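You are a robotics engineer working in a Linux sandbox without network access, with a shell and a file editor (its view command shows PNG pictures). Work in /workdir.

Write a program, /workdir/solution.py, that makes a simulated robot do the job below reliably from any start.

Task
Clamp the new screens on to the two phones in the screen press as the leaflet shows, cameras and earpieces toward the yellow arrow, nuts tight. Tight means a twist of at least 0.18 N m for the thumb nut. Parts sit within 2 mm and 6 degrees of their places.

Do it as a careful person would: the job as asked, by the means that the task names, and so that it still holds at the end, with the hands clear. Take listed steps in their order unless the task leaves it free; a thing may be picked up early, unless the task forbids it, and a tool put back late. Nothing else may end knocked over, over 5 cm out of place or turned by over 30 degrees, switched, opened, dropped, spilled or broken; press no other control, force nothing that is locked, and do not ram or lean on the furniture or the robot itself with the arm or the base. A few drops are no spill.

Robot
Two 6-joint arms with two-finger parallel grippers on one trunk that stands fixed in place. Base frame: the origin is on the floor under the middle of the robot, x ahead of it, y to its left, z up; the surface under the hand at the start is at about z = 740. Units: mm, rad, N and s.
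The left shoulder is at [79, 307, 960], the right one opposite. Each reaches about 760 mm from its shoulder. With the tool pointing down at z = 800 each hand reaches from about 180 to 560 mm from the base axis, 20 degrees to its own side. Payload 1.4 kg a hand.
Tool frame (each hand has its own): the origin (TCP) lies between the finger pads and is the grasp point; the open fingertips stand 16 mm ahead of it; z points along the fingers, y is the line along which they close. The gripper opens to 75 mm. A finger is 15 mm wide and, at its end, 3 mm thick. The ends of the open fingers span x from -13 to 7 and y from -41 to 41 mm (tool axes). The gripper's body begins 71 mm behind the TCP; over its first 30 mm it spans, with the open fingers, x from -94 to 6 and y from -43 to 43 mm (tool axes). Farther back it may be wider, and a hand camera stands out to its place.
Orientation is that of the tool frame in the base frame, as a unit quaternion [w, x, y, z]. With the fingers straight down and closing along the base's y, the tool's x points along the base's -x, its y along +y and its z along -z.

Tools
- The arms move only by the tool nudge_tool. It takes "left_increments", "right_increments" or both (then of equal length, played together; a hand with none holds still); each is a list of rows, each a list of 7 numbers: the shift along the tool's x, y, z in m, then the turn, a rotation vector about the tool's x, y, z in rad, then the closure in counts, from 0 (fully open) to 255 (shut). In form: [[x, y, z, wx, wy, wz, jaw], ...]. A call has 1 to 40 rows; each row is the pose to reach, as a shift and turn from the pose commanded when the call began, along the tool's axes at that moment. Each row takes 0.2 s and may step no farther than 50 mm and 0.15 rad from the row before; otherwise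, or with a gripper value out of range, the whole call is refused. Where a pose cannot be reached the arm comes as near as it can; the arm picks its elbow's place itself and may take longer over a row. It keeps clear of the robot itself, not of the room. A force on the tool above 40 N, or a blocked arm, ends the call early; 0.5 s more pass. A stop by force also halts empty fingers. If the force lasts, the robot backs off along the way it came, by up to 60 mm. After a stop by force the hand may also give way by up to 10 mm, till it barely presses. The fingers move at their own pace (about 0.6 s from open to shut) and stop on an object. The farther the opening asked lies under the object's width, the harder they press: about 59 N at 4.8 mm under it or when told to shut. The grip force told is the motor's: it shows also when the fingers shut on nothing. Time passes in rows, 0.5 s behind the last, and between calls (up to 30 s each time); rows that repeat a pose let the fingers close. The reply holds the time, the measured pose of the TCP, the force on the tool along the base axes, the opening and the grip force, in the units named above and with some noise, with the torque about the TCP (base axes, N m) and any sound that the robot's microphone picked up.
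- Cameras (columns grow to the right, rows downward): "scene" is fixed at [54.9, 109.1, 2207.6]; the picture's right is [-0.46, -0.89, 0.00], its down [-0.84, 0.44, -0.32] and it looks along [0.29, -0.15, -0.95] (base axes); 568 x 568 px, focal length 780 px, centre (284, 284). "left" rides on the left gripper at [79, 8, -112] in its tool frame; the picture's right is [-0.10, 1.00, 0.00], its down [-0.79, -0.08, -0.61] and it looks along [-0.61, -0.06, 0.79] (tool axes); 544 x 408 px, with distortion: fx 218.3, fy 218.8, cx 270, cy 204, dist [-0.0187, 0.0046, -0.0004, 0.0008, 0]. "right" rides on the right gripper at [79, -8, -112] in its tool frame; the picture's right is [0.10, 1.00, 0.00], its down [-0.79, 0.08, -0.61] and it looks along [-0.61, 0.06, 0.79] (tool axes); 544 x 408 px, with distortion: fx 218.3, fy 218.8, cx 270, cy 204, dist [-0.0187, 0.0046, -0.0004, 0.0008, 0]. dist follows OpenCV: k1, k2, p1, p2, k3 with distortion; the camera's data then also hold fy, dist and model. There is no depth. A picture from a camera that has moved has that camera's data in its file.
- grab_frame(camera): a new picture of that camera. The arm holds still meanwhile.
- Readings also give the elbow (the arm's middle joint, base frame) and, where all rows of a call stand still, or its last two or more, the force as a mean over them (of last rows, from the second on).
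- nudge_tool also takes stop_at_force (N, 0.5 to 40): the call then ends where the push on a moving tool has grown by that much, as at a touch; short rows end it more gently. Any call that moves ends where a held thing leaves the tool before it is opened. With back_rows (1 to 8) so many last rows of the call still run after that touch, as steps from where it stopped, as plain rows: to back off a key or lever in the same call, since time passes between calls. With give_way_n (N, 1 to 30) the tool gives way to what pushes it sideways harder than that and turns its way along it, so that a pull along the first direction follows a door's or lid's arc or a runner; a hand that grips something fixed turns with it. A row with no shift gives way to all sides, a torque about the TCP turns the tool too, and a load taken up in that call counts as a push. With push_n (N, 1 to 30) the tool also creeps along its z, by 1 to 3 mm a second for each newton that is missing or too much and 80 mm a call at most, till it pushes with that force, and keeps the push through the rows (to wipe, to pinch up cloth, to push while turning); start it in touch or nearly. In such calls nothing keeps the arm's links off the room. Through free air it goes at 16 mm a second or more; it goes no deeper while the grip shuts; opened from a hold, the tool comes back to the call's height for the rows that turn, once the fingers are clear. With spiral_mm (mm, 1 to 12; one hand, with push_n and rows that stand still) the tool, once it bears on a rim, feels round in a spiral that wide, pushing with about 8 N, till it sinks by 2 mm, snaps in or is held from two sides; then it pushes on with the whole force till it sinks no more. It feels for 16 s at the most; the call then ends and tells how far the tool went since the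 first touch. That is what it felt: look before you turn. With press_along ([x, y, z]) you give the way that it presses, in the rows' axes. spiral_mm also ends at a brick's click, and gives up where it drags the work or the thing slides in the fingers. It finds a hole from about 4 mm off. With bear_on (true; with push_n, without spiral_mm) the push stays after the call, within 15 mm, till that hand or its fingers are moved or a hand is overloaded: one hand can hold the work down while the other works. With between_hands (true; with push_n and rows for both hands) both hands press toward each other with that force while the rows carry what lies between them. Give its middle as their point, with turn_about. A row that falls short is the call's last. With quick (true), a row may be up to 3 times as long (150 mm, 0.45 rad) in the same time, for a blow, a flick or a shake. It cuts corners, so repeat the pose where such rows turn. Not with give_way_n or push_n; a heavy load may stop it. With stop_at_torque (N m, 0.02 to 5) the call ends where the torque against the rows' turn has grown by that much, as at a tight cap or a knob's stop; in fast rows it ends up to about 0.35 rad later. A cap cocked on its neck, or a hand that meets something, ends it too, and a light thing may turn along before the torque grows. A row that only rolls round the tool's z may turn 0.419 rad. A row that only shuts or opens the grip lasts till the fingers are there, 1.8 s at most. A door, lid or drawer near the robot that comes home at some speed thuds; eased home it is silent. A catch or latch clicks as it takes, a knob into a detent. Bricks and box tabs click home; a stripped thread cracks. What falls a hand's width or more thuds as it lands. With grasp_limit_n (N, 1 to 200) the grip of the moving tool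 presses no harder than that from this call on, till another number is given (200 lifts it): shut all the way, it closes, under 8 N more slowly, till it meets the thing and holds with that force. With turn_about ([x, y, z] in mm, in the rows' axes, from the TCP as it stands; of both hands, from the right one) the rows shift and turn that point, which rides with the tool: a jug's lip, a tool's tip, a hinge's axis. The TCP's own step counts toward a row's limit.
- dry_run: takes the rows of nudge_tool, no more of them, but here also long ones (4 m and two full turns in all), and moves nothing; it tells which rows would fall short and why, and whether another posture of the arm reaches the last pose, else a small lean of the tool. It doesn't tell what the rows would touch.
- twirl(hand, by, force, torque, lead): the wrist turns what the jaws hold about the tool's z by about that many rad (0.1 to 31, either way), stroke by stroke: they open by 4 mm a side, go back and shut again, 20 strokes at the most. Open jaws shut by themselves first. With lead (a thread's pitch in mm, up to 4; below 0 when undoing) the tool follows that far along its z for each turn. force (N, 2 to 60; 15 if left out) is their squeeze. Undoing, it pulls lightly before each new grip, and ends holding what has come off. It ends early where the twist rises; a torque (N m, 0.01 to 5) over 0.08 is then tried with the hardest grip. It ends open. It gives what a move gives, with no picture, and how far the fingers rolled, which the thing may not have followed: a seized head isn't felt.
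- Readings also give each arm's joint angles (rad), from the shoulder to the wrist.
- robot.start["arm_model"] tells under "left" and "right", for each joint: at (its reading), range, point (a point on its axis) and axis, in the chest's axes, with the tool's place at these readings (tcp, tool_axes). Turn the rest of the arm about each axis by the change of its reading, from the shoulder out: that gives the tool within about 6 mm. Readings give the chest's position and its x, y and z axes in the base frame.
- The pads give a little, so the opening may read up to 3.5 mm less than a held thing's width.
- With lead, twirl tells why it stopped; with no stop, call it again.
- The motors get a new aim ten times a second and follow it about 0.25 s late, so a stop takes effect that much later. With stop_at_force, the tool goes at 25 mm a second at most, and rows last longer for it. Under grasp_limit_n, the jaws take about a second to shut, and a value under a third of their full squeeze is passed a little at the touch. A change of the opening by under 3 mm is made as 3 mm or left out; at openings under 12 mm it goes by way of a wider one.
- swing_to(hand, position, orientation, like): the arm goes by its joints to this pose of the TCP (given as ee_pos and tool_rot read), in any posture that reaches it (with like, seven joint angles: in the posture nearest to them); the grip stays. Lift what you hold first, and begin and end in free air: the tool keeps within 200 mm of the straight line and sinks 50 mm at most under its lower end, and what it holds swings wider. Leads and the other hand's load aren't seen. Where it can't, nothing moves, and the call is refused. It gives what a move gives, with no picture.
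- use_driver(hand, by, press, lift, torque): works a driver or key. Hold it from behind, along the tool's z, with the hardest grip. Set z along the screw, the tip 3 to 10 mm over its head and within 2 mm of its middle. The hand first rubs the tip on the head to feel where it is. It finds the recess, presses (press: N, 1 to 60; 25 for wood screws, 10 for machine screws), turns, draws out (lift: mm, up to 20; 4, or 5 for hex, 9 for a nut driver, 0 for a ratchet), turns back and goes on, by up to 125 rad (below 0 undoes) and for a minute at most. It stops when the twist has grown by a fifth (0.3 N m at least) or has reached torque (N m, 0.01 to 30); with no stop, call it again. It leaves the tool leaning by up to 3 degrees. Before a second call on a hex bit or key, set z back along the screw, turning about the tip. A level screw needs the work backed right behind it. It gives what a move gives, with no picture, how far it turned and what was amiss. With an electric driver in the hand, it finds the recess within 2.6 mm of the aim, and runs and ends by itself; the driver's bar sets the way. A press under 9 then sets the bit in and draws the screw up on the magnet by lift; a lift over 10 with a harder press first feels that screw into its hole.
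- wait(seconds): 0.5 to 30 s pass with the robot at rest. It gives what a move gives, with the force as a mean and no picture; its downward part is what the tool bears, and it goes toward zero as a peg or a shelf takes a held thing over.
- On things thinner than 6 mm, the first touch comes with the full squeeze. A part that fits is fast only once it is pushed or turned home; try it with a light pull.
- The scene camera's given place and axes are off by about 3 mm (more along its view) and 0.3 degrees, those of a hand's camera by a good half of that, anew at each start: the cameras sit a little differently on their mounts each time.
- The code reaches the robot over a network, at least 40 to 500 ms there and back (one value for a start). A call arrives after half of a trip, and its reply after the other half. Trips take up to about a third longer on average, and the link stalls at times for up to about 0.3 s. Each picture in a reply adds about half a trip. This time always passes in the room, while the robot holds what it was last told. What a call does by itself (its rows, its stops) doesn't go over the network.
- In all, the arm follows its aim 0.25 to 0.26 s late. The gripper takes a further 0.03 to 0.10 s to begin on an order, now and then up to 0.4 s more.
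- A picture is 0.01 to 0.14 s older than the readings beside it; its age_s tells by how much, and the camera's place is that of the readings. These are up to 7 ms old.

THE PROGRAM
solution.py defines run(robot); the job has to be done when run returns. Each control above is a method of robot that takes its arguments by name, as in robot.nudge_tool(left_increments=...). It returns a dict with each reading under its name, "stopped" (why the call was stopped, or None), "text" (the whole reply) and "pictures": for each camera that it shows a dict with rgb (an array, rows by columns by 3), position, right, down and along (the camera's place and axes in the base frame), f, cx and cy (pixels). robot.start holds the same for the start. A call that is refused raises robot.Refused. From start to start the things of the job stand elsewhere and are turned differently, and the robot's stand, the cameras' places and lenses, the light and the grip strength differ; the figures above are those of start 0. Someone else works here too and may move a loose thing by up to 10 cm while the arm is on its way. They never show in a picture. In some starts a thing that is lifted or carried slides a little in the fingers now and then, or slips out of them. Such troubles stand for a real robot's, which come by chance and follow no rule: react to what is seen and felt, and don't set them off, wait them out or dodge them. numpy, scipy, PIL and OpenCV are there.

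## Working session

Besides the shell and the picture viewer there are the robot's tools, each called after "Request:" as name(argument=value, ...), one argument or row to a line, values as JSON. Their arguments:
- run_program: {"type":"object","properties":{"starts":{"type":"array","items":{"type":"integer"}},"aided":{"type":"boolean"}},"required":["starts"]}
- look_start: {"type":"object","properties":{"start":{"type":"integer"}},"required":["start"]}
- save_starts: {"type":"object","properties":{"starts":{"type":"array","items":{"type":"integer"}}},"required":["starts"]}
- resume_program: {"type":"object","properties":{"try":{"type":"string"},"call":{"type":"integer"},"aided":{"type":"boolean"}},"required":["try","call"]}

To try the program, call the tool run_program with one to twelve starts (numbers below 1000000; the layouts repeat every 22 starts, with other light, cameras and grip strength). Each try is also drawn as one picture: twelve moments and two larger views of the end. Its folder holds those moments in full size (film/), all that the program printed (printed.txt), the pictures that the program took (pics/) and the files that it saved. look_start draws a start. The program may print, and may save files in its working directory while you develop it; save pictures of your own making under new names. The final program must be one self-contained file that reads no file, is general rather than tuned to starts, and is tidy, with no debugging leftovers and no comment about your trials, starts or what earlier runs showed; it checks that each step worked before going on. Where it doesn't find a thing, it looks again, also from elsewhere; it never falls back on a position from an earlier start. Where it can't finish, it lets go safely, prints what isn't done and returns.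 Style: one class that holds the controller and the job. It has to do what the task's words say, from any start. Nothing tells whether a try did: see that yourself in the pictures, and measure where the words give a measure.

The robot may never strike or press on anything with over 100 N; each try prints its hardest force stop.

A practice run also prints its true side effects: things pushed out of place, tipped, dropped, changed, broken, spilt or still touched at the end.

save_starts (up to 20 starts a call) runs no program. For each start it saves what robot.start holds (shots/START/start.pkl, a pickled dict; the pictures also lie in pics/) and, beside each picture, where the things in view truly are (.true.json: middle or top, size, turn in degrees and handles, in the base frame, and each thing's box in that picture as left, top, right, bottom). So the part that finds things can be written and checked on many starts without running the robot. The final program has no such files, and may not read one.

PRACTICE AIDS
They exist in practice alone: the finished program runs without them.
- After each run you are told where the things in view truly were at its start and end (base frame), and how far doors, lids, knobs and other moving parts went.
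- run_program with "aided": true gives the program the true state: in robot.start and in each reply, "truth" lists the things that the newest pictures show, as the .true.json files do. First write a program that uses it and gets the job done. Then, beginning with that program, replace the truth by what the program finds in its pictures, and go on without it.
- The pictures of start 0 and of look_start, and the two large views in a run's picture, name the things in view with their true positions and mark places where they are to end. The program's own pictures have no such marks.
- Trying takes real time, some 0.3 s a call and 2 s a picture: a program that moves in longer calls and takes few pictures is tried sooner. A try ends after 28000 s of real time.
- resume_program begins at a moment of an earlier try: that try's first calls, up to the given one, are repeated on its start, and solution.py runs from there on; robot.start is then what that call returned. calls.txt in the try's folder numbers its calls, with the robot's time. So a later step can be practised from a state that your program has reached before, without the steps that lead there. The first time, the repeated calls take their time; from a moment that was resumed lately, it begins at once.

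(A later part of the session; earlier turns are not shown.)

Request:
run_program(
  starts=[45,56,64,65,58,49,52,46,54,61],
)

```text
start 45: the program ran to its end; ended at 2431 s after 858 calls; force stops 0; side effects: none; picture: runs/031_start45/film.png
truly, at the start (base frame, mm): screen press middle [402.0, -222.0, 780.0], turned -108.0 degrees; blue phone mould middle [486.0, -87.0, 759.0], turned -103.0 degrees; screenless blue phone middle [365.0, 64.0, 763.0], turned -109.0 degrees; black phone screen middle [509.0, 14.0, 761.0], turned -109.0 degrees; pressure pad middle [320.0, -35.0, 752.0], turned 78.0 degrees; pressure bar middle [199.0, -189.0, 753.0], turned -14.0 degrees; red phone mould middle [381.0, -387.0, 759.0], turned -105.0 degrees; screenless red phone middle [183.0, -513.0, 763.0], turned -93.0 degrees; white phone screen middle [335.0, -520.0, 761.0], turned -93.0 degrees; pressure pad middle [212.0, -352.0, 752.0], turned 71.0 degrees; pressure bar middle [263.0, -197.0, 753.0], turned -15.0 degrees; thumb nut middle [563.0, -258.0, 756.0], turned -25.0 degrees; thumb nut middle [601.0, -141.0, 756.0], turned 163.0 degrees; thumb nut middle [615.0, -437.0, 756.0], turned 153.0 degrees; thumb nut middle [521.0, -473.0, 756.0], turned -90.0 degrees; brown parts mat middle [437.0, 39.0, 754.0], turned -109.0 degrees
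truly, at the end (base frame, mm): screen press middle [402.0, -222.0, 780.0], turned -108.0 degrees; blue phone mould middle [416.0, -179.0, 773.0], turned -108.0 degrees; screenless blue phone middle [416.0, -179.0, 773.0], turned -108.0 degrees; black phone screen middle [416.0, -179.0, 778.0], turned -108.0 degrees; pressure pad middle [416.0, -179.0, 783.0], turned 73.0 degrees; pressure bar middle [388.0, -266.0, 791.0], turned -108.0 degrees; red phone mould middle [388.0, -266.0, 773.0], turned -108.0 degrees; screenless red phone middle [387.0, -265.0, 773.0], turned -108.0 degrees; white phone screen middle [388.0, -265.0, 778.0], turned -108.0 degrees; pressure pad middle [388.0, -265.0, 783.0], turned 72.0 degrees; pressure bar middle [416.0, -179.0, 791.0], turned -108.0 degrees; thumb nut middle [492.0, -203.0, 804.0], turned 149.0 degrees; thumb nut middle [340.0, -154.0, 804.0], turned 146.0 degrees; thumb nut middle [464.0, -290.0, 804.0], turned 96.0 degrees; thumb nut middle [312.0, -242.0, 804.0], turned 154.0 degrees; beige parts mat middle [259.0, -516.0, 754.0], turned -93.0 degrees
truly, parts that move: return box inner wall turns from 90 (shut) to 0 (open) degrees: 0 at the start, 0 to 0 on the way, 0 at the end
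Trying again: stopped in row 4 (right hand): the held thing left the tool; the commanded pose is now the measured one.
Trying again: stopped in row 12 (right hand): the held thing left the tool; the commanded pose is now the measured one.
Both screens are clamped on, and all four nuts are tight.
calls 858 real 3376 cpu 88

start 56: the program ran to its end; ended at 224 s after 83 calls; force stops 0; side effects: none; picture: runs/031_start56/film.png
truly, at the start (base frame, mm): screen press middle [392.0, -173.0, 778.0], turned -103.0 degrees; blue phone mould middle [459.0, -11.0, 757.0], turned -84.0 degrees; screenless blue phone middle [310.0, 146.0, 761.0], turned -93.0 degrees; black phone screen middle [462.0, 139.0, 759.0], turned -93.0 degrees; pressure pad middle [284.0, 39.0, 750.0], turned 84.0 degrees; pressure bar middle [193.0, -131.0, 752.0], turned -6.0 degrees; red phone mould middle [462.0, -357.0, 757.0], turned 78.0 degrees; screenless red phone middle [285.0, -445.0, 761.0], turned -95.0 degrees; white phone screen middle [436.0, -459.0, 759.0], turned -95.0 degrees; pressure pad middle [238.0, -308.0, 750.0], turned -100.0 degrees; pressure bar middle [254.0, -149.0, 752.0], turned -9.0 degrees; thumb nut middle [585.0, 91.0, 755.0], turned -99.0 degrees; thumb nut middle [573.0, -149.0, 755.0], turned 171.0 degrees; thumb nut middle [529.0, -211.0, 755.0], turned 148.0 degrees; thumb nut middle [531.0, -270.0, 755.0], turned -103.0 degrees; brown parts mat middle [386.0, 143.0, 752.0], turned -93.0 degrees
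truly, at the end (base frame, mm): screen press middle [392.0, -173.0, 778.0], turned -103.0 degrees; blue phone mould middle [459.0, -11.0, 757.0], turned -84.0 degrees; screenless blue phone middle [310.0, 146.0, 761.0], turned -93.0 degrees; black phone screen middle [462.0, 139.0, 759.0], turned -93.0 degrees; pressure pad middle [284.0, 39.0, 750.0], turned 84.0 degrees; pressure bar middle [193.0, -131.0, 752.0], turned -6.0 degrees; red phone mould middle [388.0, -247.0, 793.0], turned 77.0 degrees; screenless red phone middle [285.0, -445.0, 761.0], turned -95.0 degrees; white phone screen middle [436.0, -459.0, 759.0], turned -95.0 degrees; pressure pad middle [238.0, -308.0, 750.0], turned -100.0 degrees; pressure bar middle [254.0, -149.0, 752.0], turned -9.0 degrees; thumb nut middle [585.0, 91.0, 755.0], turned -99.0 degrees; thumb nut middle [573.0, -149.0, 755.0], turned 171.0 degrees; thumb nut middle [529.0, -211.0, 755.0], turned 148.0 degrees; thumb nut middle [531.0, -270.0, 755.0], turned -103.0 degrees; beige parts mat middle [361.0, -452.0, 752.0], turned -95.0 degrees
truly, parts that move: return box right front ear turns from 90 (shut) to 0 (open) degrees: 0 at the start, 0 to 0 on the way, 0 at the end
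Trying again: stopped in row 17 (right hand): the held thing left the tool; the commanded pose is now the measured one.
Giving up: the red mould is nowhere to be seen.
Not in place: blue phone, red phone, blue mould, red mould, pad, pad, white screen, black screen, bar, bar, nut, nut, nut, nut
Nuts that are not tight: 4
calls 83 real 168 cpu 23

start 64: the program ran to its end; ended at 1888 s after 731 calls; force stops 0; side effects: none; picture: runs/031_start64/film.png
truly, at the start (base frame, mm): screen press middle [451.0, -39.0, 765.0], turned -80.0 degrees; blue phone mould middle [470.0, 140.0, 744.0], turned -87.0 degrees; screenless blue phone middle [273.0, 226.0, 748.0], turned -81.0 degrees; black phone screen middle [423.0, 250.0, 746.0], turned -81.0 degrees; pressure pad middle [285.0, 79.0, 737.0], turned 93.0 degrees; pressure bar middle [251.0, -89.0, 739.0], turned 16.0 degrees; red phone mould middle [538.0, -170.0, 744.0], turned -79.0 degrees; screenless red phone middle [388.0, -385.0, 748.0], turned -66.0 degrees; white phone screen middle [527.0, -323.0, 746.0], turned -66.0 degrees; pressure pad middle [332.0, -224.0, 737.0], turned -77.0 degrees; pressure bar middle [311.0, -64.0, 739.0], turned 10.0 degrees; thumb nut middle [599.0, 130.0, 742.0], turned -78.0 degrees; thumb nut middle [577.0, 14.0, 742.0], turned -179.0 degrees; thumb nut middle [595.0, -47.0, 742.0], turned -79.0 degrees; thumb nut middle [636.0, -87.0, 742.0], turned 12.0 degrees; beige parts mat middle [458.0, -354.0, 739.0], turned -66.0 degrees
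truly, at the end (base frame, mm): screen press middle [451.0, -39.0, 765.0], turned -80.0 degrees; blue phone mould middle [444.0, 7.0, 758.0], turned -80.0 degrees; screenless blue phone middle [444.0, 7.0, 759.0], turned -80.0 degrees; black phone screen middle [444.0, 7.0, 763.0], turned -80.0 degrees; pressure pad middle [443.0, 7.0, 768.0], turned 100.0 degrees; pressure bar middle [459.0, -84.0, 776.0], turned -80.0 degrees; red phone mould middle [459.0, -84.0, 758.0], turned -80.0 degrees; screenless red phone middle [459.0, -84.0, 759.0], turned -80.0 degrees; white phone screen middle [459.0, -84.0, 763.0], turned -80.0 degrees; pressure pad middle [459.0, -84.0, 768.0], turned -80.0 degrees; pressure bar middle [443.0, 6.0, 776.0], turned 100.0 degrees; thumb nut middle [365.0, -7.0, 790.0], turned -80.0 degrees; thumb nut middle [522.0, 20.0, 789.0], turned 168.0 degrees; thumb nut middle [538.0, -71.0, 789.0], turned -173.0 degrees; thumb nut middle [380.0, -98.0, 789.0], turned -36.0 degrees; green cable box middle [256.0, 384.0, 746.0], turned -83.0 degrees
truly, parts that move: return box right side turns from 90 (shut) to 0 (open) degrees: 0 at the start, 0 to 0 on the way, 0 at the end
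Trying again: the pad is not where it was.
Both screens are clamped on, and all four nuts are tight.
calls 731 real 2644 cpu 66

start 65: the program ran to its end; ended at 2316 s after 941 calls; force stops 0; side effects: none; picture: runs/031_start65/film.png
truly, at the start (base frame, mm): screen press middle [500.0, -105.0, 769.0], turned -96.0 degrees; blue phone mould middle [549.0, 57.0, 748.0], turned -96.0 degrees; screenless blue phone middle [452.0, 217.0, 752.0], turned -101.0 degrees; black phone screen middle [601.0, 188.0, 750.0], turned -101.0 degrees; pressure pad middle [363.0, 91.0, 741.0], turned -117.0 degrees; pressure bar middle [296.0, -91.0, 742.0], turned -3.0 degrees; red phone mould middle [503.0, -277.0, 748.0], turned -99.0 degrees; screenless red phone middle [421.0, -395.0, 752.0], turned -92.0 degrees; white phone screen middle [573.0, -400.0, 750.0], turned -92.0 degrees; pressure pad middle [316.0, -250.0, 741.0], turned -102.0 degrees; pressure bar middle [350.0, -95.0, 742.0], turned -9.0 degrees; thumb nut middle [665.0, -40.0, 745.0], turned -81.0 degrees; thumb nut middle [650.0, -130.0, 745.0], turned -76.0 degrees; thumb nut middle [678.0, 46.0, 745.0], turned -114.0 degrees; thumb nut middle [659.0, -258.0, 745.0], turned 163.0 degrees; green cable box middle [431.0, 356.0, 749.0], turned -99.0 degrees
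truly, at the end (base frame, mm): screen press middle [500.0, -105.0, 769.0], turned -96.0 degrees; blue phone mould middle [505.0, -59.0, 762.0], turned -97.0 degrees; screenless blue phone middle [504.0, -60.0, 763.0], turned -97.0 degrees; black phone screen middle [505.0, -60.0, 767.0], turned -97.0 degrees; pressure pad middle [504.0, -59.0, 772.0], turned -97.0 degrees; pressure bar middle [505.0, -59.0, 780.0], turned -97.0 degrees; red phone mould middle [494.0, -150.0, 762.0], turned -96.0 degrees; screenless red phone middle [494.0, -150.0, 763.0], turned -96.0 degrees; white phone screen middle [495.0, -150.0, 767.0], turned -96.0 degrees; pressure pad middle [494.0, -150.0, 772.0], turned -96.0 degrees; pressure bar middle [495.0, -150.0, 780.0], turned -96.0 degrees; thumb nut middle [585.0, -68.0, 793.0], turned 156.0 degrees; thumb nut middle [574.0, -160.0, 793.0], turned -123.0 degrees; thumb nut middle [426.0, -50.0, 793.0], turned -141.0 degrees; thumb nut middle [415.0, -142.0, 793.0], turned 135.0 degrees; beige parts mat middle [497.0, -398.0, 743.0], turned -92.0 degrees
truly, parts that move: return box right front ear turns from 90 (shut) to 0 (open) degrees: 0 at the start, 0 to 0 on the way, 0 at the end
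Trying again: the nut is not where it was.
Trying again: the fingers missed the nut.
Trying again: the nut is not where it was.
Both screens are clamped on, and all four nuts are tight.
calls 941 real 3078 cpu 201

start 58: the program ran to its end; ended at 2140 s after 819 calls; force stops 0; side effects: none; picture: runs/031_start58/film.png
truly, at the start (base frame, mm): screen press middle [484.0, -128.0, 770.0], turned -101.0 degrees; blue phone mould middle [574.0, 43.0, 749.0], turned -111.0 degrees; screenless blue phone middle [486.0, 191.0, 753.0], turned -98.0 degrees; black phone screen middle [637.0, 169.0, 751.0], turned -98.0 degrees; pressure pad middle [365.0, 85.0, 742.0], turned -72.0 degrees; pressure bar middle [297.0, -122.0, 744.0], turned 173.0 degrees; red phone mould middle [527.0, -290.0, 749.0], turned -92.0 degrees; screenless red phone middle [311.0, -401.0, 753.0], turned -94.0 degrees; white phone screen middle [463.0, -411.0, 751.0], turned -94.0 degrees; pressure pad middle [301.0, -293.0, 742.0], turned -92.0 degrees; pressure bar middle [347.0, -106.0, 744.0], turned -5.0 degrees; thumb nut middle [674.0, -56.0, 747.0], turned -102.0 degrees; thumb nut middle [650.0, -113.0, 747.0], turned -116.0 degrees; thumb nut middle [629.0, -189.0, 747.0], turned -117.0 degrees; thumb nut middle [587.0, -438.0, 747.0], turned -16.0 degrees; return box right front ear middle [411.0, 428.0, 740.0], turned to 0.0 degrees (shut 90.0, open 0.0)
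truly, at the end (base frame, mm): screen press middle [484.0, -128.0, 770.0], turned -101.0 degrees; blue phone mould middle [492.0, -83.0, 763.0], turned -101.0 degrees; screenless blue phone middle [492.0, -83.0, 764.0], turned -101.0 degrees; black phone screen middle [492.0, -83.0, 768.0], turned -101.0 degrees; pressure pad middle [492.0, -83.0, 773.0], turned -101.0 degrees; pressure bar middle [475.0, -173.0, 781.0], turned 79.0 degrees; red phone mould middle [475.0, -173.0, 763.0], turned -101.0 degrees; screenless red phone middle [475.0, -173.0, 764.0], turned -101.0 degrees; white phone screen middle [475.0, -173.0, 768.0], turned -101.0 degrees; pressure pad middle [475.0, -173.0, 773.0], turned -101.0 degrees; pressure bar middle [493.0, -83.0, 781.0], turned -101.0 degrees; thumb nut middle [414.0, -68.0, 794.0], turned -118.0 degrees; thumb nut middle [571.0, -98.0, 794.0], turned 167.0 degrees; thumb nut middle [554.0, -188.0, 794.0], turned 158.0 degrees; thumb nut middle [397.0, -158.0, 794.0], turned -42.0 degrees; beige parts mat middle [387.0, -406.0, 744.0], turned -94.0 degrees
truly, parts that move: return box right front ear turns from 90 (shut) to 0 (open) degrees: 0 at the start, 0 to 0 on the way, 0 at the end
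Trying again: the red mould is not where it was.
Trying again: the nut is not where it was.
Trying again: the nut is not where it was.
Trying again: the nut is not where it was.
Both screens are clamped on, and all four nuts are tight.
calls 819 real 2876 cpu 162

start 49: the program ran to its end; ended at 2173 s after 803 calls; force stops 0; side effects: none; picture: runs/031_start49/film.png
truly, at the start (base frame, mm): screen press middle [494.0, -185.0, 770.0], turned -102.0 degrees; blue phone mould middle [552.0, -34.0, 750.0], turned -97.0 degrees; screenless blue phone middle [423.0, 151.0, 753.0], turned -108.0 degrees; black phone screen middle [567.0, 104.0, 751.0], turned -108.0 degrees; pressure pad middle [378.0, 1.0, 743.0], turned -96.0 degrees; pressure bar middle [283.0, -152.0, 744.0], turned -19.0 degrees; red phone mould middle [478.0, -358.0, 750.0], turned -108.0 degrees; screenless red phone middle [281.0, -423.0, 753.0], turned -103.0 degrees; white phone screen middle [429.0, -457.0, 751.0], turned -103.0 degrees; pressure pad middle [306.0, -318.0, 743.0], turned -109.0 degrees; pressure bar middle [349.0, -158.0, 744.0], turned -14.0 degrees; thumb nut middle [682.0, -111.0, 747.0], turned -114.0 degrees; thumb nut middle [643.0, -191.0, 747.0], turned -109.0 degrees; thumb nut middle [645.0, -477.0, 747.0], turned 106.0 degrees; thumb nut middle [620.0, -370.0, 747.0], turned 126.0 degrees; beige parts mat middle [355.0, -440.0, 745.0], turned -103.0 degrees
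truly, at the end (base frame, mm): screen press middle [494.0, -185.0, 770.0], turned -102.0 degrees; blue phone mould middle [503.0, -140.0, 764.0], turned -102.0 degrees; screenless blue phone middle [503.0, -140.0, 764.0], turned -102.0 degrees; black phone screen middle [503.0, -140.0, 769.0], turned -102.0 degrees; pressure pad middle [502.0, -140.0, 773.0], turned -102.0 degrees; pressure bar middle [484.0, -230.0, 782.0], turned -102.0 degrees; red phone mould middle [484.0, -230.0, 764.0], turned -102.0 degrees; screenless red phone middle [484.0, -230.0, 764.0], turned -102.0 degrees; white phone screen middle [484.0, -230.0, 769.0], turned -102.0 degrees; pressure pad middle [484.0, -230.0, 773.0], turned -102.0 degrees; pressure bar middle [503.0, -140.0, 782.0], turned -102.0 degrees; thumb nut middle [425.0, -124.0, 795.0], turned -128.0 degrees; thumb nut middle [582.0, -157.0, 795.0], turned 163.0 degrees; thumb nut middle [406.0, -214.0, 795.0], turned 99.0 degrees; thumb nut middle [562.0, -247.0, 795.0], turned 62.0 degrees; beige parts mat middle [355.0, -440.0, 745.0], turned -103.0 degrees
truly, parts that move: return box right front ear turns from 90 (shut) to 0 (open) degrees: 0 at the start, 0 to 0 on the way, 0 at the end
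Trying again: stopped in row 28 (right hand): the held thing left the tool; the commanded pose is now the measured one.
Both screens are clamped on, and all four nuts are tight.
calls 803 real 2990 cpu 91

start 52: the program ran to its end; ended at 1188 s after 665 calls; force stops 8, the hardest at 66 N; side effects: sp screen0 is still touched; picture: runs/031_start52/film.png
truly, at the start (base frame, mm): screen press middle [485.0, -144.0, 764.0], turned -105.0 degrees; blue phone mould middle [553.0, 13.0, 743.0], turned -104.0 degrees; screenless blue phone middle [459.0, 165.0, 747.0], turned -106.0 degrees; black phone screen middle [605.0, 122.0, 745.0], turned -106.0 degrees; pressure pad middle [382.0, 58.0, 736.0], turned -101.0 degrees; pressure bar middle [293.0, -101.0, 737.0], turned -10.0 degrees; red phone mould middle [487.0, -297.0, 743.0], turned -104.0 degrees; screenless red phone middle [304.0, -424.0, 747.0], turned -102.0 degrees; white phone screen middle [453.0, -456.0, 745.0], turned -102.0 degrees; pressure pad middle [312.0, -292.0, 736.0], turned -102.0 degrees; pressure bar middle [347.0, -101.0, 737.0], turned -14.0 degrees; thumb nut middle [681.0, -38.0, 740.0], turned 97.0 degrees; thumb nut middle [649.0, -168.0, 740.0], turned -122.0 degrees; thumb nut middle [614.0, -404.0, 740.0], turned 4.0 degrees; thumb nut middle [613.0, -244.0, 740.0], turned -168.0 degrees; return box right front ear middle [481.0, 432.0, 734.0], turned to 0.0 degrees (shut 90.0, open 0.0)
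truly, at the end (base frame, mm): screen press middle [485.0, -144.0, 764.0], turned -105.0 degrees; blue phone mould middle [497.0, -100.0, 757.0], turned -106.0 degrees; screenless blue phone middle [497.0, -100.0, 758.0], turned -106.0 degrees; black phone screen middle [245.0, 416.0, 947.0], turned -62.0 degrees; pressure pad middle [382.0, 58.0, 736.0], turned -101.0 degrees; pressure bar middle [293.0, -101.0, 737.0], turned -10.0 degrees; red phone mould middle [472.0, -188.0, 757.0], turned -106.0 degrees; screenless red phone middle [472.0, -188.0, 758.0], turned -106.0 degrees; white phone screen middle [472.0, -188.0, 762.0], turned -106.0 degrees; pressure pad middle [312.0, -292.0, 736.0], turned -102.0 degrees; pressure bar middle [347.0, -101.0, 737.0], turned -14.0 degrees; thumb nut middle [681.0, -38.0, 740.0], turned 97.0 degrees; thumb nut middle [649.0, -168.0, 740.0], turned -122.0 degrees; thumb nut middle [614.0, -404.0, 740.0], turned 4.0 degrees; thumb nut middle [613.0, -244.0, 740.0], turned -168.0 degrees; beige parts mat middle [378.0, -440.0, 738.0], turned -102.0 degrees
truly, parts that move: return box right front ear turns from 90 (shut) to 0 (open) degrees: 0 at the start, 0 to 0 on the way, 0 at the end
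Trying again: the black screen has shifted in the fingers.
Trying again: the left hand did not settle.
Trying again: the left hand did not settle.
Trying again: the black screen has shifted in the fingers.
Trying again: the left hand did not settle.
Trying again: stopped in row 4 (left hand): the force on the tool passed its limit at 66 N (the readings are from after the stop); the commanded pose is now the measured one.
Trying again: stopped in row 17 (left hand): the force on the tool passed its limit at 48 N (the readings are from after the stop); the commanded pose is now the measured one.
Trying again: stopped in row 11 (left hand): the force on the tool passed its limit at 48 N (the readings are from after the stop); the commanded pose is now the measured one.
Trying again: stopped in row 12 (left hand): the force on the tool passed its limit at 44 N (the readings are from after the stop); the commanded pose is now the measured one.
Trying again: stopped in row 12 (left hand): the force on the tool passed its limit at 46 N (the readings are from after the stop); the commanded pose is now the measured one.
Trying again: stopped in row 12 (left hand): the force on the tool passed its limit at 44 N (the readings are from after the stop); the commanded pose is now the measured one.
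Trying again: stopped in row 13 (left hand): the force on the tool passed its limit at 46 N (the readings are from after the stop); the commanded pose is now the measured one.
Giving up: stopped in row 13 (left hand): the force on the tool passed its limit at 46 N (the readings are from after the stop); the commanded pose is now the measured one.
Not in place: pad, pad, black screen, bar, bar, nut, nut, nut, nut
Nuts that are not tight: 4
While clearing the hands: stopped in row 12 (left hand): the force on the tool passed its limit at 48 N (the readings are from after the stop); the commanded pose is now the measured one.
calls 665 real 1843 cpu 65

start 46: the program ran to its end; ended at 2533 s after 1282 calls; force stops 0; side effects: sp bar0 is still touched; picture: runs/031_start46/film.png
truly, at the start (base frame, mm): screen press middle [411.0, -141.0, 773.0], turned -94.0 degrees; blue phone mould middle [449.0, 20.0, 752.0], turned -94.0 degrees; screenless blue phone middle [284.0, 141.0, 756.0], turned -84.0 degrees; black phone screen middle [435.0, 158.0, 754.0], turned -84.0 degrees; pressure pad middle [274.0, 29.0, 745.0], turned -93.0 degrees; pressure bar middle [206.0, -111.0, 747.0], turned -7.0 degrees; red phone mould middle [436.0, -286.0, 752.0], turned -91.0 degrees; screenless red phone middle [300.0, -415.0, 756.0], turned -96.0 degrees; white phone screen middle [452.0, -431.0, 754.0], turned -96.0 degrees; pressure pad middle [263.0, -320.0, 745.0], turned -93.0 degrees; pressure bar middle [266.0, -136.0, 747.0], turned -3.0 degrees; thumb nut middle [558.0, -65.0, 750.0], turned -65.0 degrees; thumb nut middle [564.0, -147.0, 750.0], turned -59.0 degrees; thumb nut middle [645.0, 123.0, 750.0], turned 75.0 degrees; thumb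 nut middle [549.0, -222.0, 750.0], turned -84.0 degrees; green cable box middle [312.0, 324.0, 754.0], turned -95.0 degrees
truly, at the end (base frame, mm): screen press middle [411.0, -141.0, 773.0], turned -94.0 degrees; blue phone mould middle [415.0, -95.0, 766.0], turned -94.0 degrees; screenless blue phone middle [415.0, -95.0, 767.0], turned -94.0 degrees; black phone screen middle [404.0, -94.0, 775.0], turned -96.0 degrees; pressure pad middle [414.0, -92.0, 779.0], turned -98.0 degrees; pressure bar middle [414.0, -96.0, 790.0], turned -94.0 degrees; red phone mould middle [407.0, -186.0, 766.0], turned -94.0 degrees; screenless red phone middle [407.0, -186.0, 767.0], turned -94.0 degrees; white phone screen middle [407.0, -186.0, 772.0], turned -94.0 degrees; pressure pad middle [407.0, -186.0, 776.0], turned -94.0 degrees; pressure bar middle [407.0, -187.0, 785.0], turned -94.0 degrees; thumb nut middle [558.0, -65.0, 750.0], turned -65.0 degrees; thumb nut middle [564.0, -147.0, 750.0], turned -59.0 degrees; thumb nut middle [645.0, 123.0, 750.0], turned 75.0 degrees; thumb nut middle [549.0, -222.0, 750.0], turned -84.0 degrees; green cable box middle [312.0, 324.0, 754.0], turned -95.0 degrees
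truly, parts that move: return box right front ear turns from 90 (shut) to 0 (open) degrees: 0 at the start, 0 to 0 on the way, 0 at the end
Trying again: the blue mould is not where it was.
Trying again: the bar is stuck.
Trying again: the bar is stuck.
Trying again: the bar is stuck.
Trying again: the bar is stuck.
Trying again: the bar is stuck.
Trying again: the bar is stuck.
TimeoutError: dev limit
calls 1282 real 4505 cpu 109

start 54: the program ran to its end; ended at 1133 s after 677 calls; force stops 0; side effects: sp screen0 is still touched; picture: runs/031_start54/film.png
truly, at the start (base frame, mm): screen press middle [490.0, -179.0, 779.0], turned -99.0 degrees; blue phone mould middle [549.0, -40.0, 758.0], turned -101.0 degrees; screenless blue phone middle [405.0, 99.0, 762.0], turned -102.0 degrees; black phone screen middle [554.0, 66.0, 760.0], turned -102.0 degrees; pressure pad middle [341.0, -4.0, 751.0], turned -99.0 degrees; pressure bar middle [274.0, -137.0, 753.0], turned -12.0 degrees; red phone mould middle [497.0, -348.0, 758.0], turned -100.0 degrees; screenless red phone middle [351.0, -430.0, 762.0], turned -111.0 degrees; white phone screen middle [492.0, -485.0, 760.0], turned -111.0 degrees; pressure pad middle [312.0, -306.0, 751.0], turned -94.0 degrees; pressure bar middle [338.0, -146.0, 753.0], turned -6.0 degrees; thumb nut middle [707.0, 100.0, 756.0], turned -164.0 degrees; thumb nut middle [670.0, 40.0, 756.0], turned 86.0 degrees; thumb nut middle [642.0, -164.0, 756.0], turned -99.0 degrees; thumb nut middle [628.0, -242.0, 756.0], turned -113.0 degrees; return box right front ear middle [446.0, 379.0, 749.0], turned to 0.0 degrees (shut 90.0, open 0.0)
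truly, at the end (base frame, mm): screen press middle [490.0, -179.0, 779.0], turned -99.0 degrees; blue phone mould middle [497.0, -134.0, 772.0], turned -99.0 degrees; screenless blue phone middle [498.0, -134.0, 773.0], turned -98.0 degrees; black phone screen middle [260.0, 423.0, 943.0], turned -56.0 degrees; pressure pad middle [341.0, -4.0, 751.0], turned -99.0 degrees; pressure bar middle [274.0, -137.0, 753.0], turned -12.0 degrees; red phone mould middle [482.0, -225.0, 772.0], turned -99.0 degrees; screenless red phone middle [482.0, -225.0, 773.0], turned -99.0 degrees; white phone screen middle [482.0, -225.0, 777.0], turned -99.0 degrees; pressure pad middle [312.0, -306.0, 751.0], turned -94.0 degrees; pressure bar middle [338.0, -146.0, 753.0], turned -7.0 degrees; thumb nut middle [707.0, 100.0, 756.0], turned -164.0 degrees; thumb nut middle [670.0, 40.0, 756.0], turned 86.0 degrees; thumb nut middle [642.0, -164.0, 756.0], turned -99.0 degrees; thumb nut middle [628.0, -242.0, 756.0], turned -113.0 degrees; beige parts mat middle [422.0, -457.0, 753.0], turned -111.0 degrees
truly, parts that move: return box right front ear turns from 90 (shut) to 0 (open) degrees: 0 at the start, 0 to 0 on the way, 0 at the end
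Trying again: the black screen has shifted in the fingers.
Trying again: the left hand did not settle.
Trying again: the left hand did not settle.
Trying again: the left hand did not settle.
Trying again: the left hand did not settle.
Trying again: the left hand did not settle.
Trying again: the left hand did not settle.
Trying again: the left hand did not settle.
Trying again: the left hand did not settle.
Trying again: the left hand did not settle.
Trying again: the left hand did not settle.
Trying again: the left hand did not settle.
Giving up: the left hand did not settle.
Not in place: pad, pad, black screen, bar, bar, nut, nut, nut, nut
Nuts that are not tight: 4
While clearing the hands: the left hand did not settle.
calls 677 real 1549 cpu 43

start 61: the program ran to its end; ended at 2083 s after 868 calls; force stops 0; side effects: none; picture: runs/031_start61/film.png
truly, at the start (base frame, mm): screen press middle [508.0, -99.0, 767.0], turned -96.0 degrees; blue phone mould middle [537.0, 44.0, 746.0], turned -95.0 degrees; screenless blue phone middle [411.0, 183.0, 750.0], turned -92.0 degrees; black phone screen middle [563.0, 178.0, 748.0], turned -92.0 degrees; pressure pad middle [355.0, 75.0, 739.0], turned 87.0 degrees; pressure bar middle [308.0, -87.0, 741.0], turned -9.0 degrees; red phone mould middle [541.0, -266.0, 746.0], turned -102.0 degrees; screenless red phone middle [402.0, -380.0, 750.0], turned -100.0 degrees; white phone screen middle [552.0, -405.0, 748.0], turned -100.0 degrees; pressure pad middle [355.0, -266.0, 739.0], turned -90.0 degrees; pressure bar middle [360.0, -88.0, 741.0], turned -6.0 degrees; thumb nut middle [637.0, -196.0, 744.0], turned 104.0 degrees; thumb nut middle [684.0, 7.0, 744.0], turned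 -67.0 degrees; thumb nut middle [674.0, 91.0, 744.0], turned 157.0 degrees; thumb nut middle [662.0, -309.0, 744.0], turned 87.0 degrees; beige parts mat middle [477.0, -393.0, 741.0], turned -100.0 degrees
truly, at the end (base frame, mm): screen press middle [508.0, -99.0, 767.0], turned -96.0 degrees; blue phone mould middle [512.0, -54.0, 760.0], turned -96.0 degrees; screenless blue phone middle [511.0, -53.0, 761.0], turned -96.0 degrees; black phone screen middle [512.0, -54.0, 765.0], turned -96.0 degrees; pressure pad middle [511.0, -53.0, 770.0], turned 84.0 degrees; pressure bar middle [502.0, -145.0, 779.0], turned -96.0 degrees; red phone mould middle [502.0, -145.0, 760.0], turned -96.0 degrees; screenless red phone middle [503.0, -144.0, 761.0], turned -96.0 degrees; white phone screen middle [503.0, -145.0, 765.0], turned -96.0 degrees; pressure pad middle [502.0, -144.0, 770.0], turned -96.0 degrees; pressure bar middle [512.0, -53.0, 779.0], turned -96.0 degrees; thumb nut middle [583.0, -153.0, 792.0], turned 11.0 degrees; thumb nut middle [592.0, -61.0, 792.0], turned -107.0 degrees; thumb nut middle [433.0, -45.0, 792.0], turned 32.0 degrees; thumb nut middle [423.0, -137.0, 792.0], turned 81.0 degrees; return box right front ear middle [424.0, 461.0, 737.0], turned to 0.0 degrees (shut 90.0, open 0.0)
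truly, parts that move: return box right front ear turns from 90 (shut) to 0 (open) degrees: 0 at the start, 0 to 0 on the way, 0 at the end
Trying again: the right arm fell short.
Trying again: the right arm fell short.
Both screens are clamped on, and all four nuts are tight.
calls 868 real 2936 cpu 97
```

```bash
cd /workdir; for s in 54 52 46; do d=runs/031_start$s; echo == $s; a=$(grep "PICK black" $d/dev.txt | tail -1 | sed -E 's/\[([0-9]+).*/\1/'); grep "PICK black" $d/dev.txt; awk -F'[][]' -v a=$a '$2>=a && $2<=a+44' $d/dev.txt | grep -v "drive\|cand" | sed -E 's/ +/ /g' | cut -c1-150 | head -42; done
```

```text
== 54
[133] PICK black screen left lean 40 cost 44 [-7.2  0.  16.5] at [550.   65.5 756.2]
[133] see pre:0.90/0 whiscr:1.00/0 redmou:0.97/0 blumou:0.90/0 blupho:1.00/0 nut:0.98/0 blascr:0.90/0 
[133] SEATED white screen [-0. -0.8 -0.2 -0.1 0.1 -0.1] F [array([-0.6, 0.8, -2.5]), array([3.1, 1.3, 1.1])]
[133] PICK black screen left lean 40 cost 44 [-7.2 0. 16.5] at [550. 65.5 756.2]
[136] see blascr:0.98/1 blumou:0.90/0 blupho:0.81/0 nut:0.95/0 nut:0.92/0 nut:0.72/0 
[136] earpiece [np.float32(1.0437076), np.float32(-0.016269471)]
[138] see blascr:0.89/0 blumou:0.79/0 blupho:0.67/0 nut:0.66/0 nut:0.65/0 
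[138] servo tool [ 3.1 0.2 -1.8 0.2 0.6 0.4] 2.2
[140] see blascr:0.95/0 blumou:0.86/0 blupho:0.67/0 nut:0.76/0 nut:0.65/0 
[140] servo tool [1.4 1.4 0.1 0. 0.2 0.2] 0.9
[141] jaws 0 55.2 14.2
[142] see blascr:0.97/0 blumou:0.97/1 nut:0.73/0 nut:0.79/0 [ -7.1 -0. 15.7 0. 139.8 -0.5]
[145] see blascr:1.00/0 blumou:1.00/1 blupho:0.79/0 redmou:0.84/0 whiscr:0.99/0 nut:0.79/0 nut:0.65/0 [ -7. -0. 15.7 -0. 140. -0.6]
[147] see blascr:0.98/0 blumou:0.88/0 redmou:0.75/0 whiscr:0.97/0 nut:0.71/0 nut:0.70/0 [ -7. 0.1 15.7 -0. 140.1 -0.7]
[147] servo black screen [-0. -0.7 0. 0.2 0.1 0.2] 0.5
[149] see blascr:0.82/0M blumou:0.96/0 redmou:0.87/0 whiscr:0.98/0 nut:0.73/0 nut:0.62/0 [ -7.1 0.1 15.6 0. 140.8 -1. ]
[149] servo black screen [ 0.5 -1.1 2.1 0.3 -0.9 0.2] 1.9
[151] see blascr:0.71/0 blumou:0.92/0 redmou:0.86/0 whiscr:0.94/0 nut:0.69/0 nut:0.63/0 [ -7.1 0.2 15.7 0. 140.9 -1.1]
[151] servo black screen [ 0.9 -0.1 0.9 -0. -0.1 0.1] 1.6
[153] see blascr:0.80/0 blumou:0.86/1 redmou:0.91/0 whiscr:0.96/0 nut:0.80/0 nut:0.63/0 nut:0.62/0 [ -7.1 0.1 15.6 0. 140.9 -1.1]
[153] servo black screen [ 0.5 -0.6 0.4 -0.2 -0.2 -0. ] 1.0
[155] see blumou:0.93/0 redmou:0.94/0 whiscr:1.00/0 nut:0.70/0 nut:0.67/0 nut:0.59/0 [ -7.1 0.1 15.6 0. 140.9 -1.1]
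[155] HITCH the black screen has shifted in the fingers
[157] see blascr:0.74/0M blumou:0.92/1 redmou:0.74/0 whiscr:0.98/0 nut:0.76/0 nut:0.63/0 [ -7.2 0.1 14.3 -0.3 141.1 -1.2]
[159] see blascr:0.86/3M blumou:0.92/1 redmou:0.86/0 whiscr:0.98/0 nut:0.71/0 nut:0.71/0 [ -4.7 -0.7 14.3 -0.6 139.1 -0.7]
[159] servo black screen [-3.2 -0.3 3.4 -0.3 2. -0.5] 2.5
[161] see blascr:0.88/0 blumou:0.98/0 redmou:0.87/1 whiscr:1.00/0 nut:0.67/0 nut:0.63/0 [ -4.3 -0.9 14.1 -0.6 139.2 -0.7]
[161] servo black screen [-0.8 2. -3.5 0.2 0.2 0. ] 1.5
[163] see blascr:0.86/0 blumou:0.99/0 redmou:0.87/0 whiscr:1.00/0 nut:0.72/0 nut:0.65/0 [ -4. -1. 14. -0.7 139.2 -0.6]
[163] servo black screen [-1.4 0.2 -1.1 0.1 -0. 0.2] 1.0
[165] see blascr:0.91/0 blumou:1.00/0 redmou:0.81/1 whiscr:0.95/0 nut:0.60/0 nut:0.66/0 [ -3.7 -1. 14. -0.6 139.3 -0.5]
[165] servo black screen [-0.1 -0.7 1.7 0. -0.2 0.1] 0.6
[167] see blascr:0.90/1M blumou:0.98/0 redmou:0.88/0 whiscr:1.00/0 nut:0.69/1 nut:0.65/0 [ -1.5 -1.2 13.2 -1.7 138.4 -0. ]
[167] servo black screen [-0.7 0.1 4.8 -0.4 0.2 -0.9] 2.7
[169] see blascr:0.83/0M blumou:1.00/0 redmou:0.86/0 whiscr:1.00/0 nut:0.70/0 nut:0.66/0 [ -2.6 -1.2 13.6 -1.1 138.4 0.4]
[169] servo black screen [ 2.6 0.7 4.1 -0.6 -0.3 0.5] 4.4
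[171] see blascr:0.81/0M blumou:0.95/0 redmou:0.89/1 whiscr:1.00/0 nut:0.64/0 nut:0.62/0 [ -2.8 -1.4 13.8 -0.8 139.5 0.6]
[171] servo black screen [ 2.1 1.4 3.4 -0. -1.1 0.3] 3.4
[173] see blascr:0.84/4M blumou:0.99/0 redmou:0.90/0 whiscr:1.00/0 nut:0.67/0 nut:0.65/0 [ -0.1 -2.1 12.5 -1.3 137.4 -0.2]
[173] servo black screen [-0.7 -2.6 6.1 -0. 1.3 0. ] 4.3
[175] see pre:1.00/0 blascr:0.71/0M blumou:0.99/0 redmou:0.96/0 whiscr:0.93/0 nut:0.74/0 nut:0.71/0 [ 0.6 -2.7 12.3 -1.1 135.2 0.1]
[175] servo black screen [ 4.1 -4.5 6. -1.4 0.6 -0.2] 7.5
[177] see blascr:0.83/0M blumou:0.96/0 redmou:0.96/0 whiscr:0.98/0 nut:0.62/0 nut:0.72/0 [ 0.4 -2.6 12.4 -0.9 137. 0.7]
== 52
[143] PICK black screen left lean 40 cost 36 [-7.2  0.  16.5] at [612.  121.3 742.1]
[400] PICK black screen left lean 30 cost 43 [-5.4  0.  17.1] at [605.8 123.1 743. ]
[482] PICK black screen left lean 40 cost 44 [-7.2  0.  16.5] at [596.8 120.6 743.1]
[482] PICK black screen left lean 40 cost 44 [-7.2 0. 16.5] at [596.8 120.6 743.1]
[484] see blascr:0.89/1 blumou:0.83/0 nut:0.56/0 nut:0.55/0 
[484] earpiece [np.float32(1.4071791), np.float32(-0.026163917)]
[486] see blascr:0.86/7 blumou:0.79/2 nut:0.93/1 
[486] servo tool [ 2.3 2.9 -0.1 -0.4 1.1 -0.1] 1.9
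[488] see blascr:0.89/1 blumou:0.74/1 nut:0.83/0 
[488] servo tool [2.9 0.9 0.4 0. 0.6 0.3] 0.7
[489] jaws 0 55.2 13.4
[490] see blascr:0.88/0 blumou:0.72/0 nut:0.94/1 [ -8.5 -0.5 13.6 0.2 140.7 0.8]
[493] see blascr:0.97/0 blumou:0.83/0 blupho:0.68/0 redmou:0.84/0 whiscr:1.00/0 nut:0.85/0 nut:0.73/0 [ -8.4 -0.5 13.6 0. 140.5 0.7]
[495] see blascr:0.95/0 blumou:0.77/0 redmou:0.86/0 whiscr:0.92/0 nut:0.68/0 nut:0.65/0 [ -8.5 -0.4 13.7 0. 140.5 0.7]
[495] servo black screen [ 0.8 -0.7 -0.1 -0.1 -0.2 0.2] 0.6
[497] see pre:0.99/0 blascr:0.79/0 blumou:0.74/0M whiscr:1.00/0 nut:0.93/2 nut:0.72/2 [ -8.6 -0.4 13.5 0. 140.2 0.8]
[497] servo black screen [ 2.2 -1.4 3.5 -0.2 0.1 -0.2] 3.7
[499] see pre:0.99/0 blascr:0.68/6M blumou:0.92/0M redmou:0.92/0 whiscr:0.91/0 nut:0.70/0 nut:0.64/0 [ -5.2 0.7 11.7 -1.4 139.7 1. ]
[499] servo black screen [-1.1 -0.8 3.2 -0.1 0.1 -1.1] 1.8
[501] see pre:1.00/0 blascr:0.75/0 blumou:0.92/0 redmou:0.93/1 whiscr:0.90/0 nut:0.86/0 [ -5. 0.7 11.6 -1.5 139.7 1.1]
[501] servo black screen [-0.4 -0.4 2.9 -0.1 -0. -0.2] 1.6
[503] see pre:1.00/0 blascr:0.66/0 blumou:0.97/0 redmou:0.96/0 whiscr:0.90/0 nut:0.69/0 [ -4.9 0.7 11.5 -1.5 139.6 1.3]
[503] servo black screen [ 0.1 -0.5 2.7 -0.1 0. -0.2] 1.5
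[505] see blascr:0.73/0M blumou:0.97/0 redmou:0.88/0 whiscr:0.96/0 nut:0.91/1 nut:0.75/0 nut:0.70/1 [ -4.5 0.6 11.9 -1.5 138.6 1.5]
[505] servo black screen [ 0.8 -0.5 2.3 -0.1 0.3 0.2] 1.4
[507] see blascr:0.96/14M blumou:0.99/0 redmou:0.92/0 whiscr:0.94/0 nut:0.59/0 nut:0.69/0 [-24.6 0.6 -0.5 -1.3 126.8 1.7]
[507] servo black screen [21.2 -0.3 9.4 -0.2 11.7 0.2] 35.3
[509] see pre:0.97/0 blascr:0.60/10M redmou:0.99/1 whiscr:0.87/2 nut:0.87/0 [-24.9 0.6 4.8 -1.5 124.6 1.5]
[509] servo black screen [18.1 2.2 12.9 -1.9 -1.7 1.1] 30.1
[511] see pre:0.97/0 blascr:0.82/1M blumou:0.71/0M redmou:1.00/0 whiscr:0.68/0 nut:1.00/0 [-24.9 0.5 3.7 -0.4 125. 3.5]
[511] servo black screen [17.1 3. 17.9 -3.8 -4.2 1.7] 28.5
[513] see blascr:0.85/0M redmou:0.93/0 whiscr:0.73/0 nut:0.98/0 [-25. 0.9 2.9 -0.4 125.5 2.9]
[513] servo black screen [17.3 -0.1 20.1 -1.2 -4.4 1.2] 28.8
[515] see blascr:0.88/0 blumou:0.55/1 redmou:0.99/2 whiscr:0.73/0 nut:0.81/0 [-24.6 0.6 2.9 -3.5 125.3 3.7]
[515] servo black screen [18.1 -1.8 19.6 -1.2 -4.5 -1.3] 30.2
[517] see pre:0.95/1 blascr:0.92/3M redmou:0.97/0 whiscr:0.57/0 [-27. 2.3 5.1 -1.4 127.2 -0.4]
[517] servo black screen [19. 1.2 20.2 0.3 -6.4 4.1] 31.7
[519] see pre:0.99/0 blascr:0.82/1M blupho:0.59/0 redmou:0.98/0 whiscr:0.70/0 nut:0.96/5 nut:0.73/0 [-22. 3.2 4.8 0.3 128.7 -1. ]
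[519] servo black screen [12.5 -1.4 20.4 -1.9 -6. 2.8] 20.9
[521] see pre:0.99/0 blascr:0.82/1M blumou:0.60/2M blupho:0.62/0 redmou:0.98/1 whiscr:0.76/2M nut:0.88/1 [-22.7 3.3 5.5 1. 127.4 -1.3]
[521] servo black screen [13.7 -1.7 14. -2. -2.4 2.6] 22.9
[523] see pre:0.98/0 blascr:0.88/1M blumou:0.68/1M blupho:0.63/4 whiscr:0.62/8M nut:0.99/9 [-22.6 3.5 5.5 2.3 128.4 -2. ]
[523] servo black screen [13.4 -0.1 16.3 -2.1 -4.3 3.4] 22.3
[525] see pre:1.00/0 blascr:0.91/0 blumou:0.64/1M redmou:0.98/1 whiscr:0.81/3M nut:0.96/0 [-22.2 3.7 5.1 2.5 128.2 -2.1]
[525] servo black screen [13.1 -3.4 17.5 -2.2 -4.4 0.5] 21.9
== 46
[144] PICK black screen left lean 25 cost 22 [-4.5  0.  17.2] at [438.5 161.1 751.6]
[144] see pre:0.95/1 whiscr:1.00/0 redmou:0.96/0 blumou:0.96/0 blupho:0.99/0 pad:1.00/0 nut:0.97/0 
[144] SEATED white screen [ 0.1 0.4 0.1 -0. 0.1 0.2] F [array([-0.1, 0.1, -2.8]), array([2. , 0.4, 1. ])]
[144] PICK black screen left lean 25 cost 22 [-4.5 0. 17.2] at [438.5 161.1 751.6]
[147] see blascr:0.87/7 
[147] earpiece [np.float32(1.5361412), np.float32(-0.3597656)]
[149] see blascr:0.87/3 nut:0.78/2 nut:0.63/1 
[149] servo tool [-1.6 0. -0.5 0.1 1.6 0.2] 0.6
[150] jaws 0 55.2 13.2
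[151] see blascr:0.87/0 nut:0.73/0 nut:0.58/0 [ -3.8 0. 17.8 -0.1 156.4 -0. ]
[154] see blascr:0.79/0 blumou:0.84/1 redmou:0.90/1 whiscr:1.00/0 nut:0.99/0 nut:0.95/0 nut:0.76/0 [ -3.8 0.1 17.8 -0.1 156.4 -0. ]
[156] see blascr:0.80/0M blumou:0.87/0 redmou:0.91/0 whiscr:1.00/0 nut:0.99/0 nut:0.97/0 nut:0.80/0 [ -3.9 0.2 17.5 -0.3 156.9 -0.1]
[156] servo black screen [-1.8 1.3 -3.2 0.4 0.1 -0.3] 1.4
[158] see blascr:0.76/0M blumou:0.83/0 redmou:0.87/0 whiscr:1.00/0 nut:0.93/0 nut:0.85/0 nut:0.75/0 [ -3.6 0.2 17.6 0. 156.2 -0.5]
[158] servo black screen [-0.8 0.1 0.6 0.3 0.7 0.4] 0.6
[160] see blascr:0.66/2M blumou:0.83/0 redmou:0.95/0 whiscr:1.00/0 nut:0.98/0 nut:0.97/0 nut:0.81/0 [ -3.7 -0.8 17.4 0.4 155.9 3.5]
[160] servo black screen [-0.8 0. 2.9 -2.9 0.7 -0.5] 1.9
[162] see blascr:0.71/8M blumou:0.77/0 redmou:0.88/0 whiscr:1.00/0 nut:0.98/0 nut:0.98/0 nut:0.72/0 [-12.2 -0. 17.6 -0.4 153. 1.1]
[162] servo black screen [ 8. -1.1 2.5 1.6 2.9 -0.3] 13.4
[164] see blascr:0.73/3M blumou:0.79/0 redmou:0.95/0 whiscr:0.97/0 nut:0.79/0 nut:0.86/0 nut:0.66/0 [ -9.3 -0. 17. -1. 148.6 1.6]
[164] servo black screen [-4.2 0.9 -0.9 0.2 4.5 -0.6] 6.9
[166] see blascr:0.83/1M blumou:0.77/0 redmou:0.87/0 whiscr:0.99/0 nut:0.77/0 nut:0.88/0 nut:0.68/0 [-10.3 -0.6 17.5 -1.3 148.7 2. ]
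[166] servo black screen [-0.1 1.2 -0.1 -0.1 0.1 -0.2] 2.0
[168] see blascr:0.79/0 blumou:0.75/0 redmou:0.90/0 whiscr:0.98/0 nut:0.76/0 nut:0.85/0 nut:0.61/0 [-10.6 -0.6 17.6 -1.1 148.4 1.6]
[168] servo black screen [0.4 0.6 0.2 0.1 0.3 0.2] 1.0
[170] see blascr:0.65/0 blumou:0.75/0 redmou:0.91/0 whiscr:0.97/0 nut:0.77/0 nut:0.87/0 nut:0.69/0 [-10.4 -0.6 17.4 -1.2 148.5 1.5]
[170] servo black screen [ 0.5 -0.8 -1.2 -0.1 -0.1 -0.3] 1.3
[172] see blascr:0.71/0 blumou:0.78/0 redmou:0.87/0 whiscr:1.00/0 nut:0.70/0 nut:0.91/0 nut:0.68/0 [-10.3 -0.6 17.3 -1.1 148.8 1.4]
[172] servo black screen [-0.4 0.3 -1. 0.1 -0.1 -0.1] 0.6
[172] LOWERED black screen [-0.4 0.3 2.2 0.1 -0.1 -0.1] F [array([ 2.8, -1.1, 0.4]), array([ 0.4, -1.4, 1.4])]
[173] jaws 70.0 70.4 0.1
[175] see pre:0.98/0 blascr:0.64/1 blumou:0.78/1 redmou:0.91/0 whiscr:1.00/0 nut:0.98/0 nut:0.94/0 
[175] SEATED black screen [ 0.5 0.4 1.8 -0. 0.2 -0.1] F [array([ 3.5, -0.7, 0.8]), array([ 0.3, 1. , -2.4])]
[175] PICK pad right lean 0 cost 4 [-0. 0. 17.3] at [272.6 29.3 739.9]
[178] see pad:1.00/0 bar:1.00/0 bar:1.00/0 blumou:0.91/0 redmou:0.92/0 whiscr:1.00/0 
[180] see pad:1.00/0 bar:1.00/0 bar:1.00/0 
[180] servo tool [ 1. 1.6 -0.6 -0.3 0. -0.4] 1.0
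[182] see pad:0.99/0 bar:1.00/0 bar:1.00/0 
[182] servo tool [ 1.9 -1. 0. 0.2 0.4 0.1] 0.7
[183] jaws 0 54.6 8.6
[184] see pad:0.96/0 bar:0.99/1 bar:1.00/0 [ -1.6 -0.2 18.1 0.3 -178.8 -0.5]
[187] see pre:0.95/0 pad:1.00/0 blumou:0.74/0 redmou:0.93/0 whiscr:1.00/0 [ -1.7 -0.2 18.4 0.3 -178.7 -0.5]
```

```bash
cd /workdir && python3 exp/ov.py 031_start54:147,153,155,169 --zoom && cp v/a.png v/b.png && python3 exp/ov.py 031_start46:154,160,162,175
```

```text
(no output)
```

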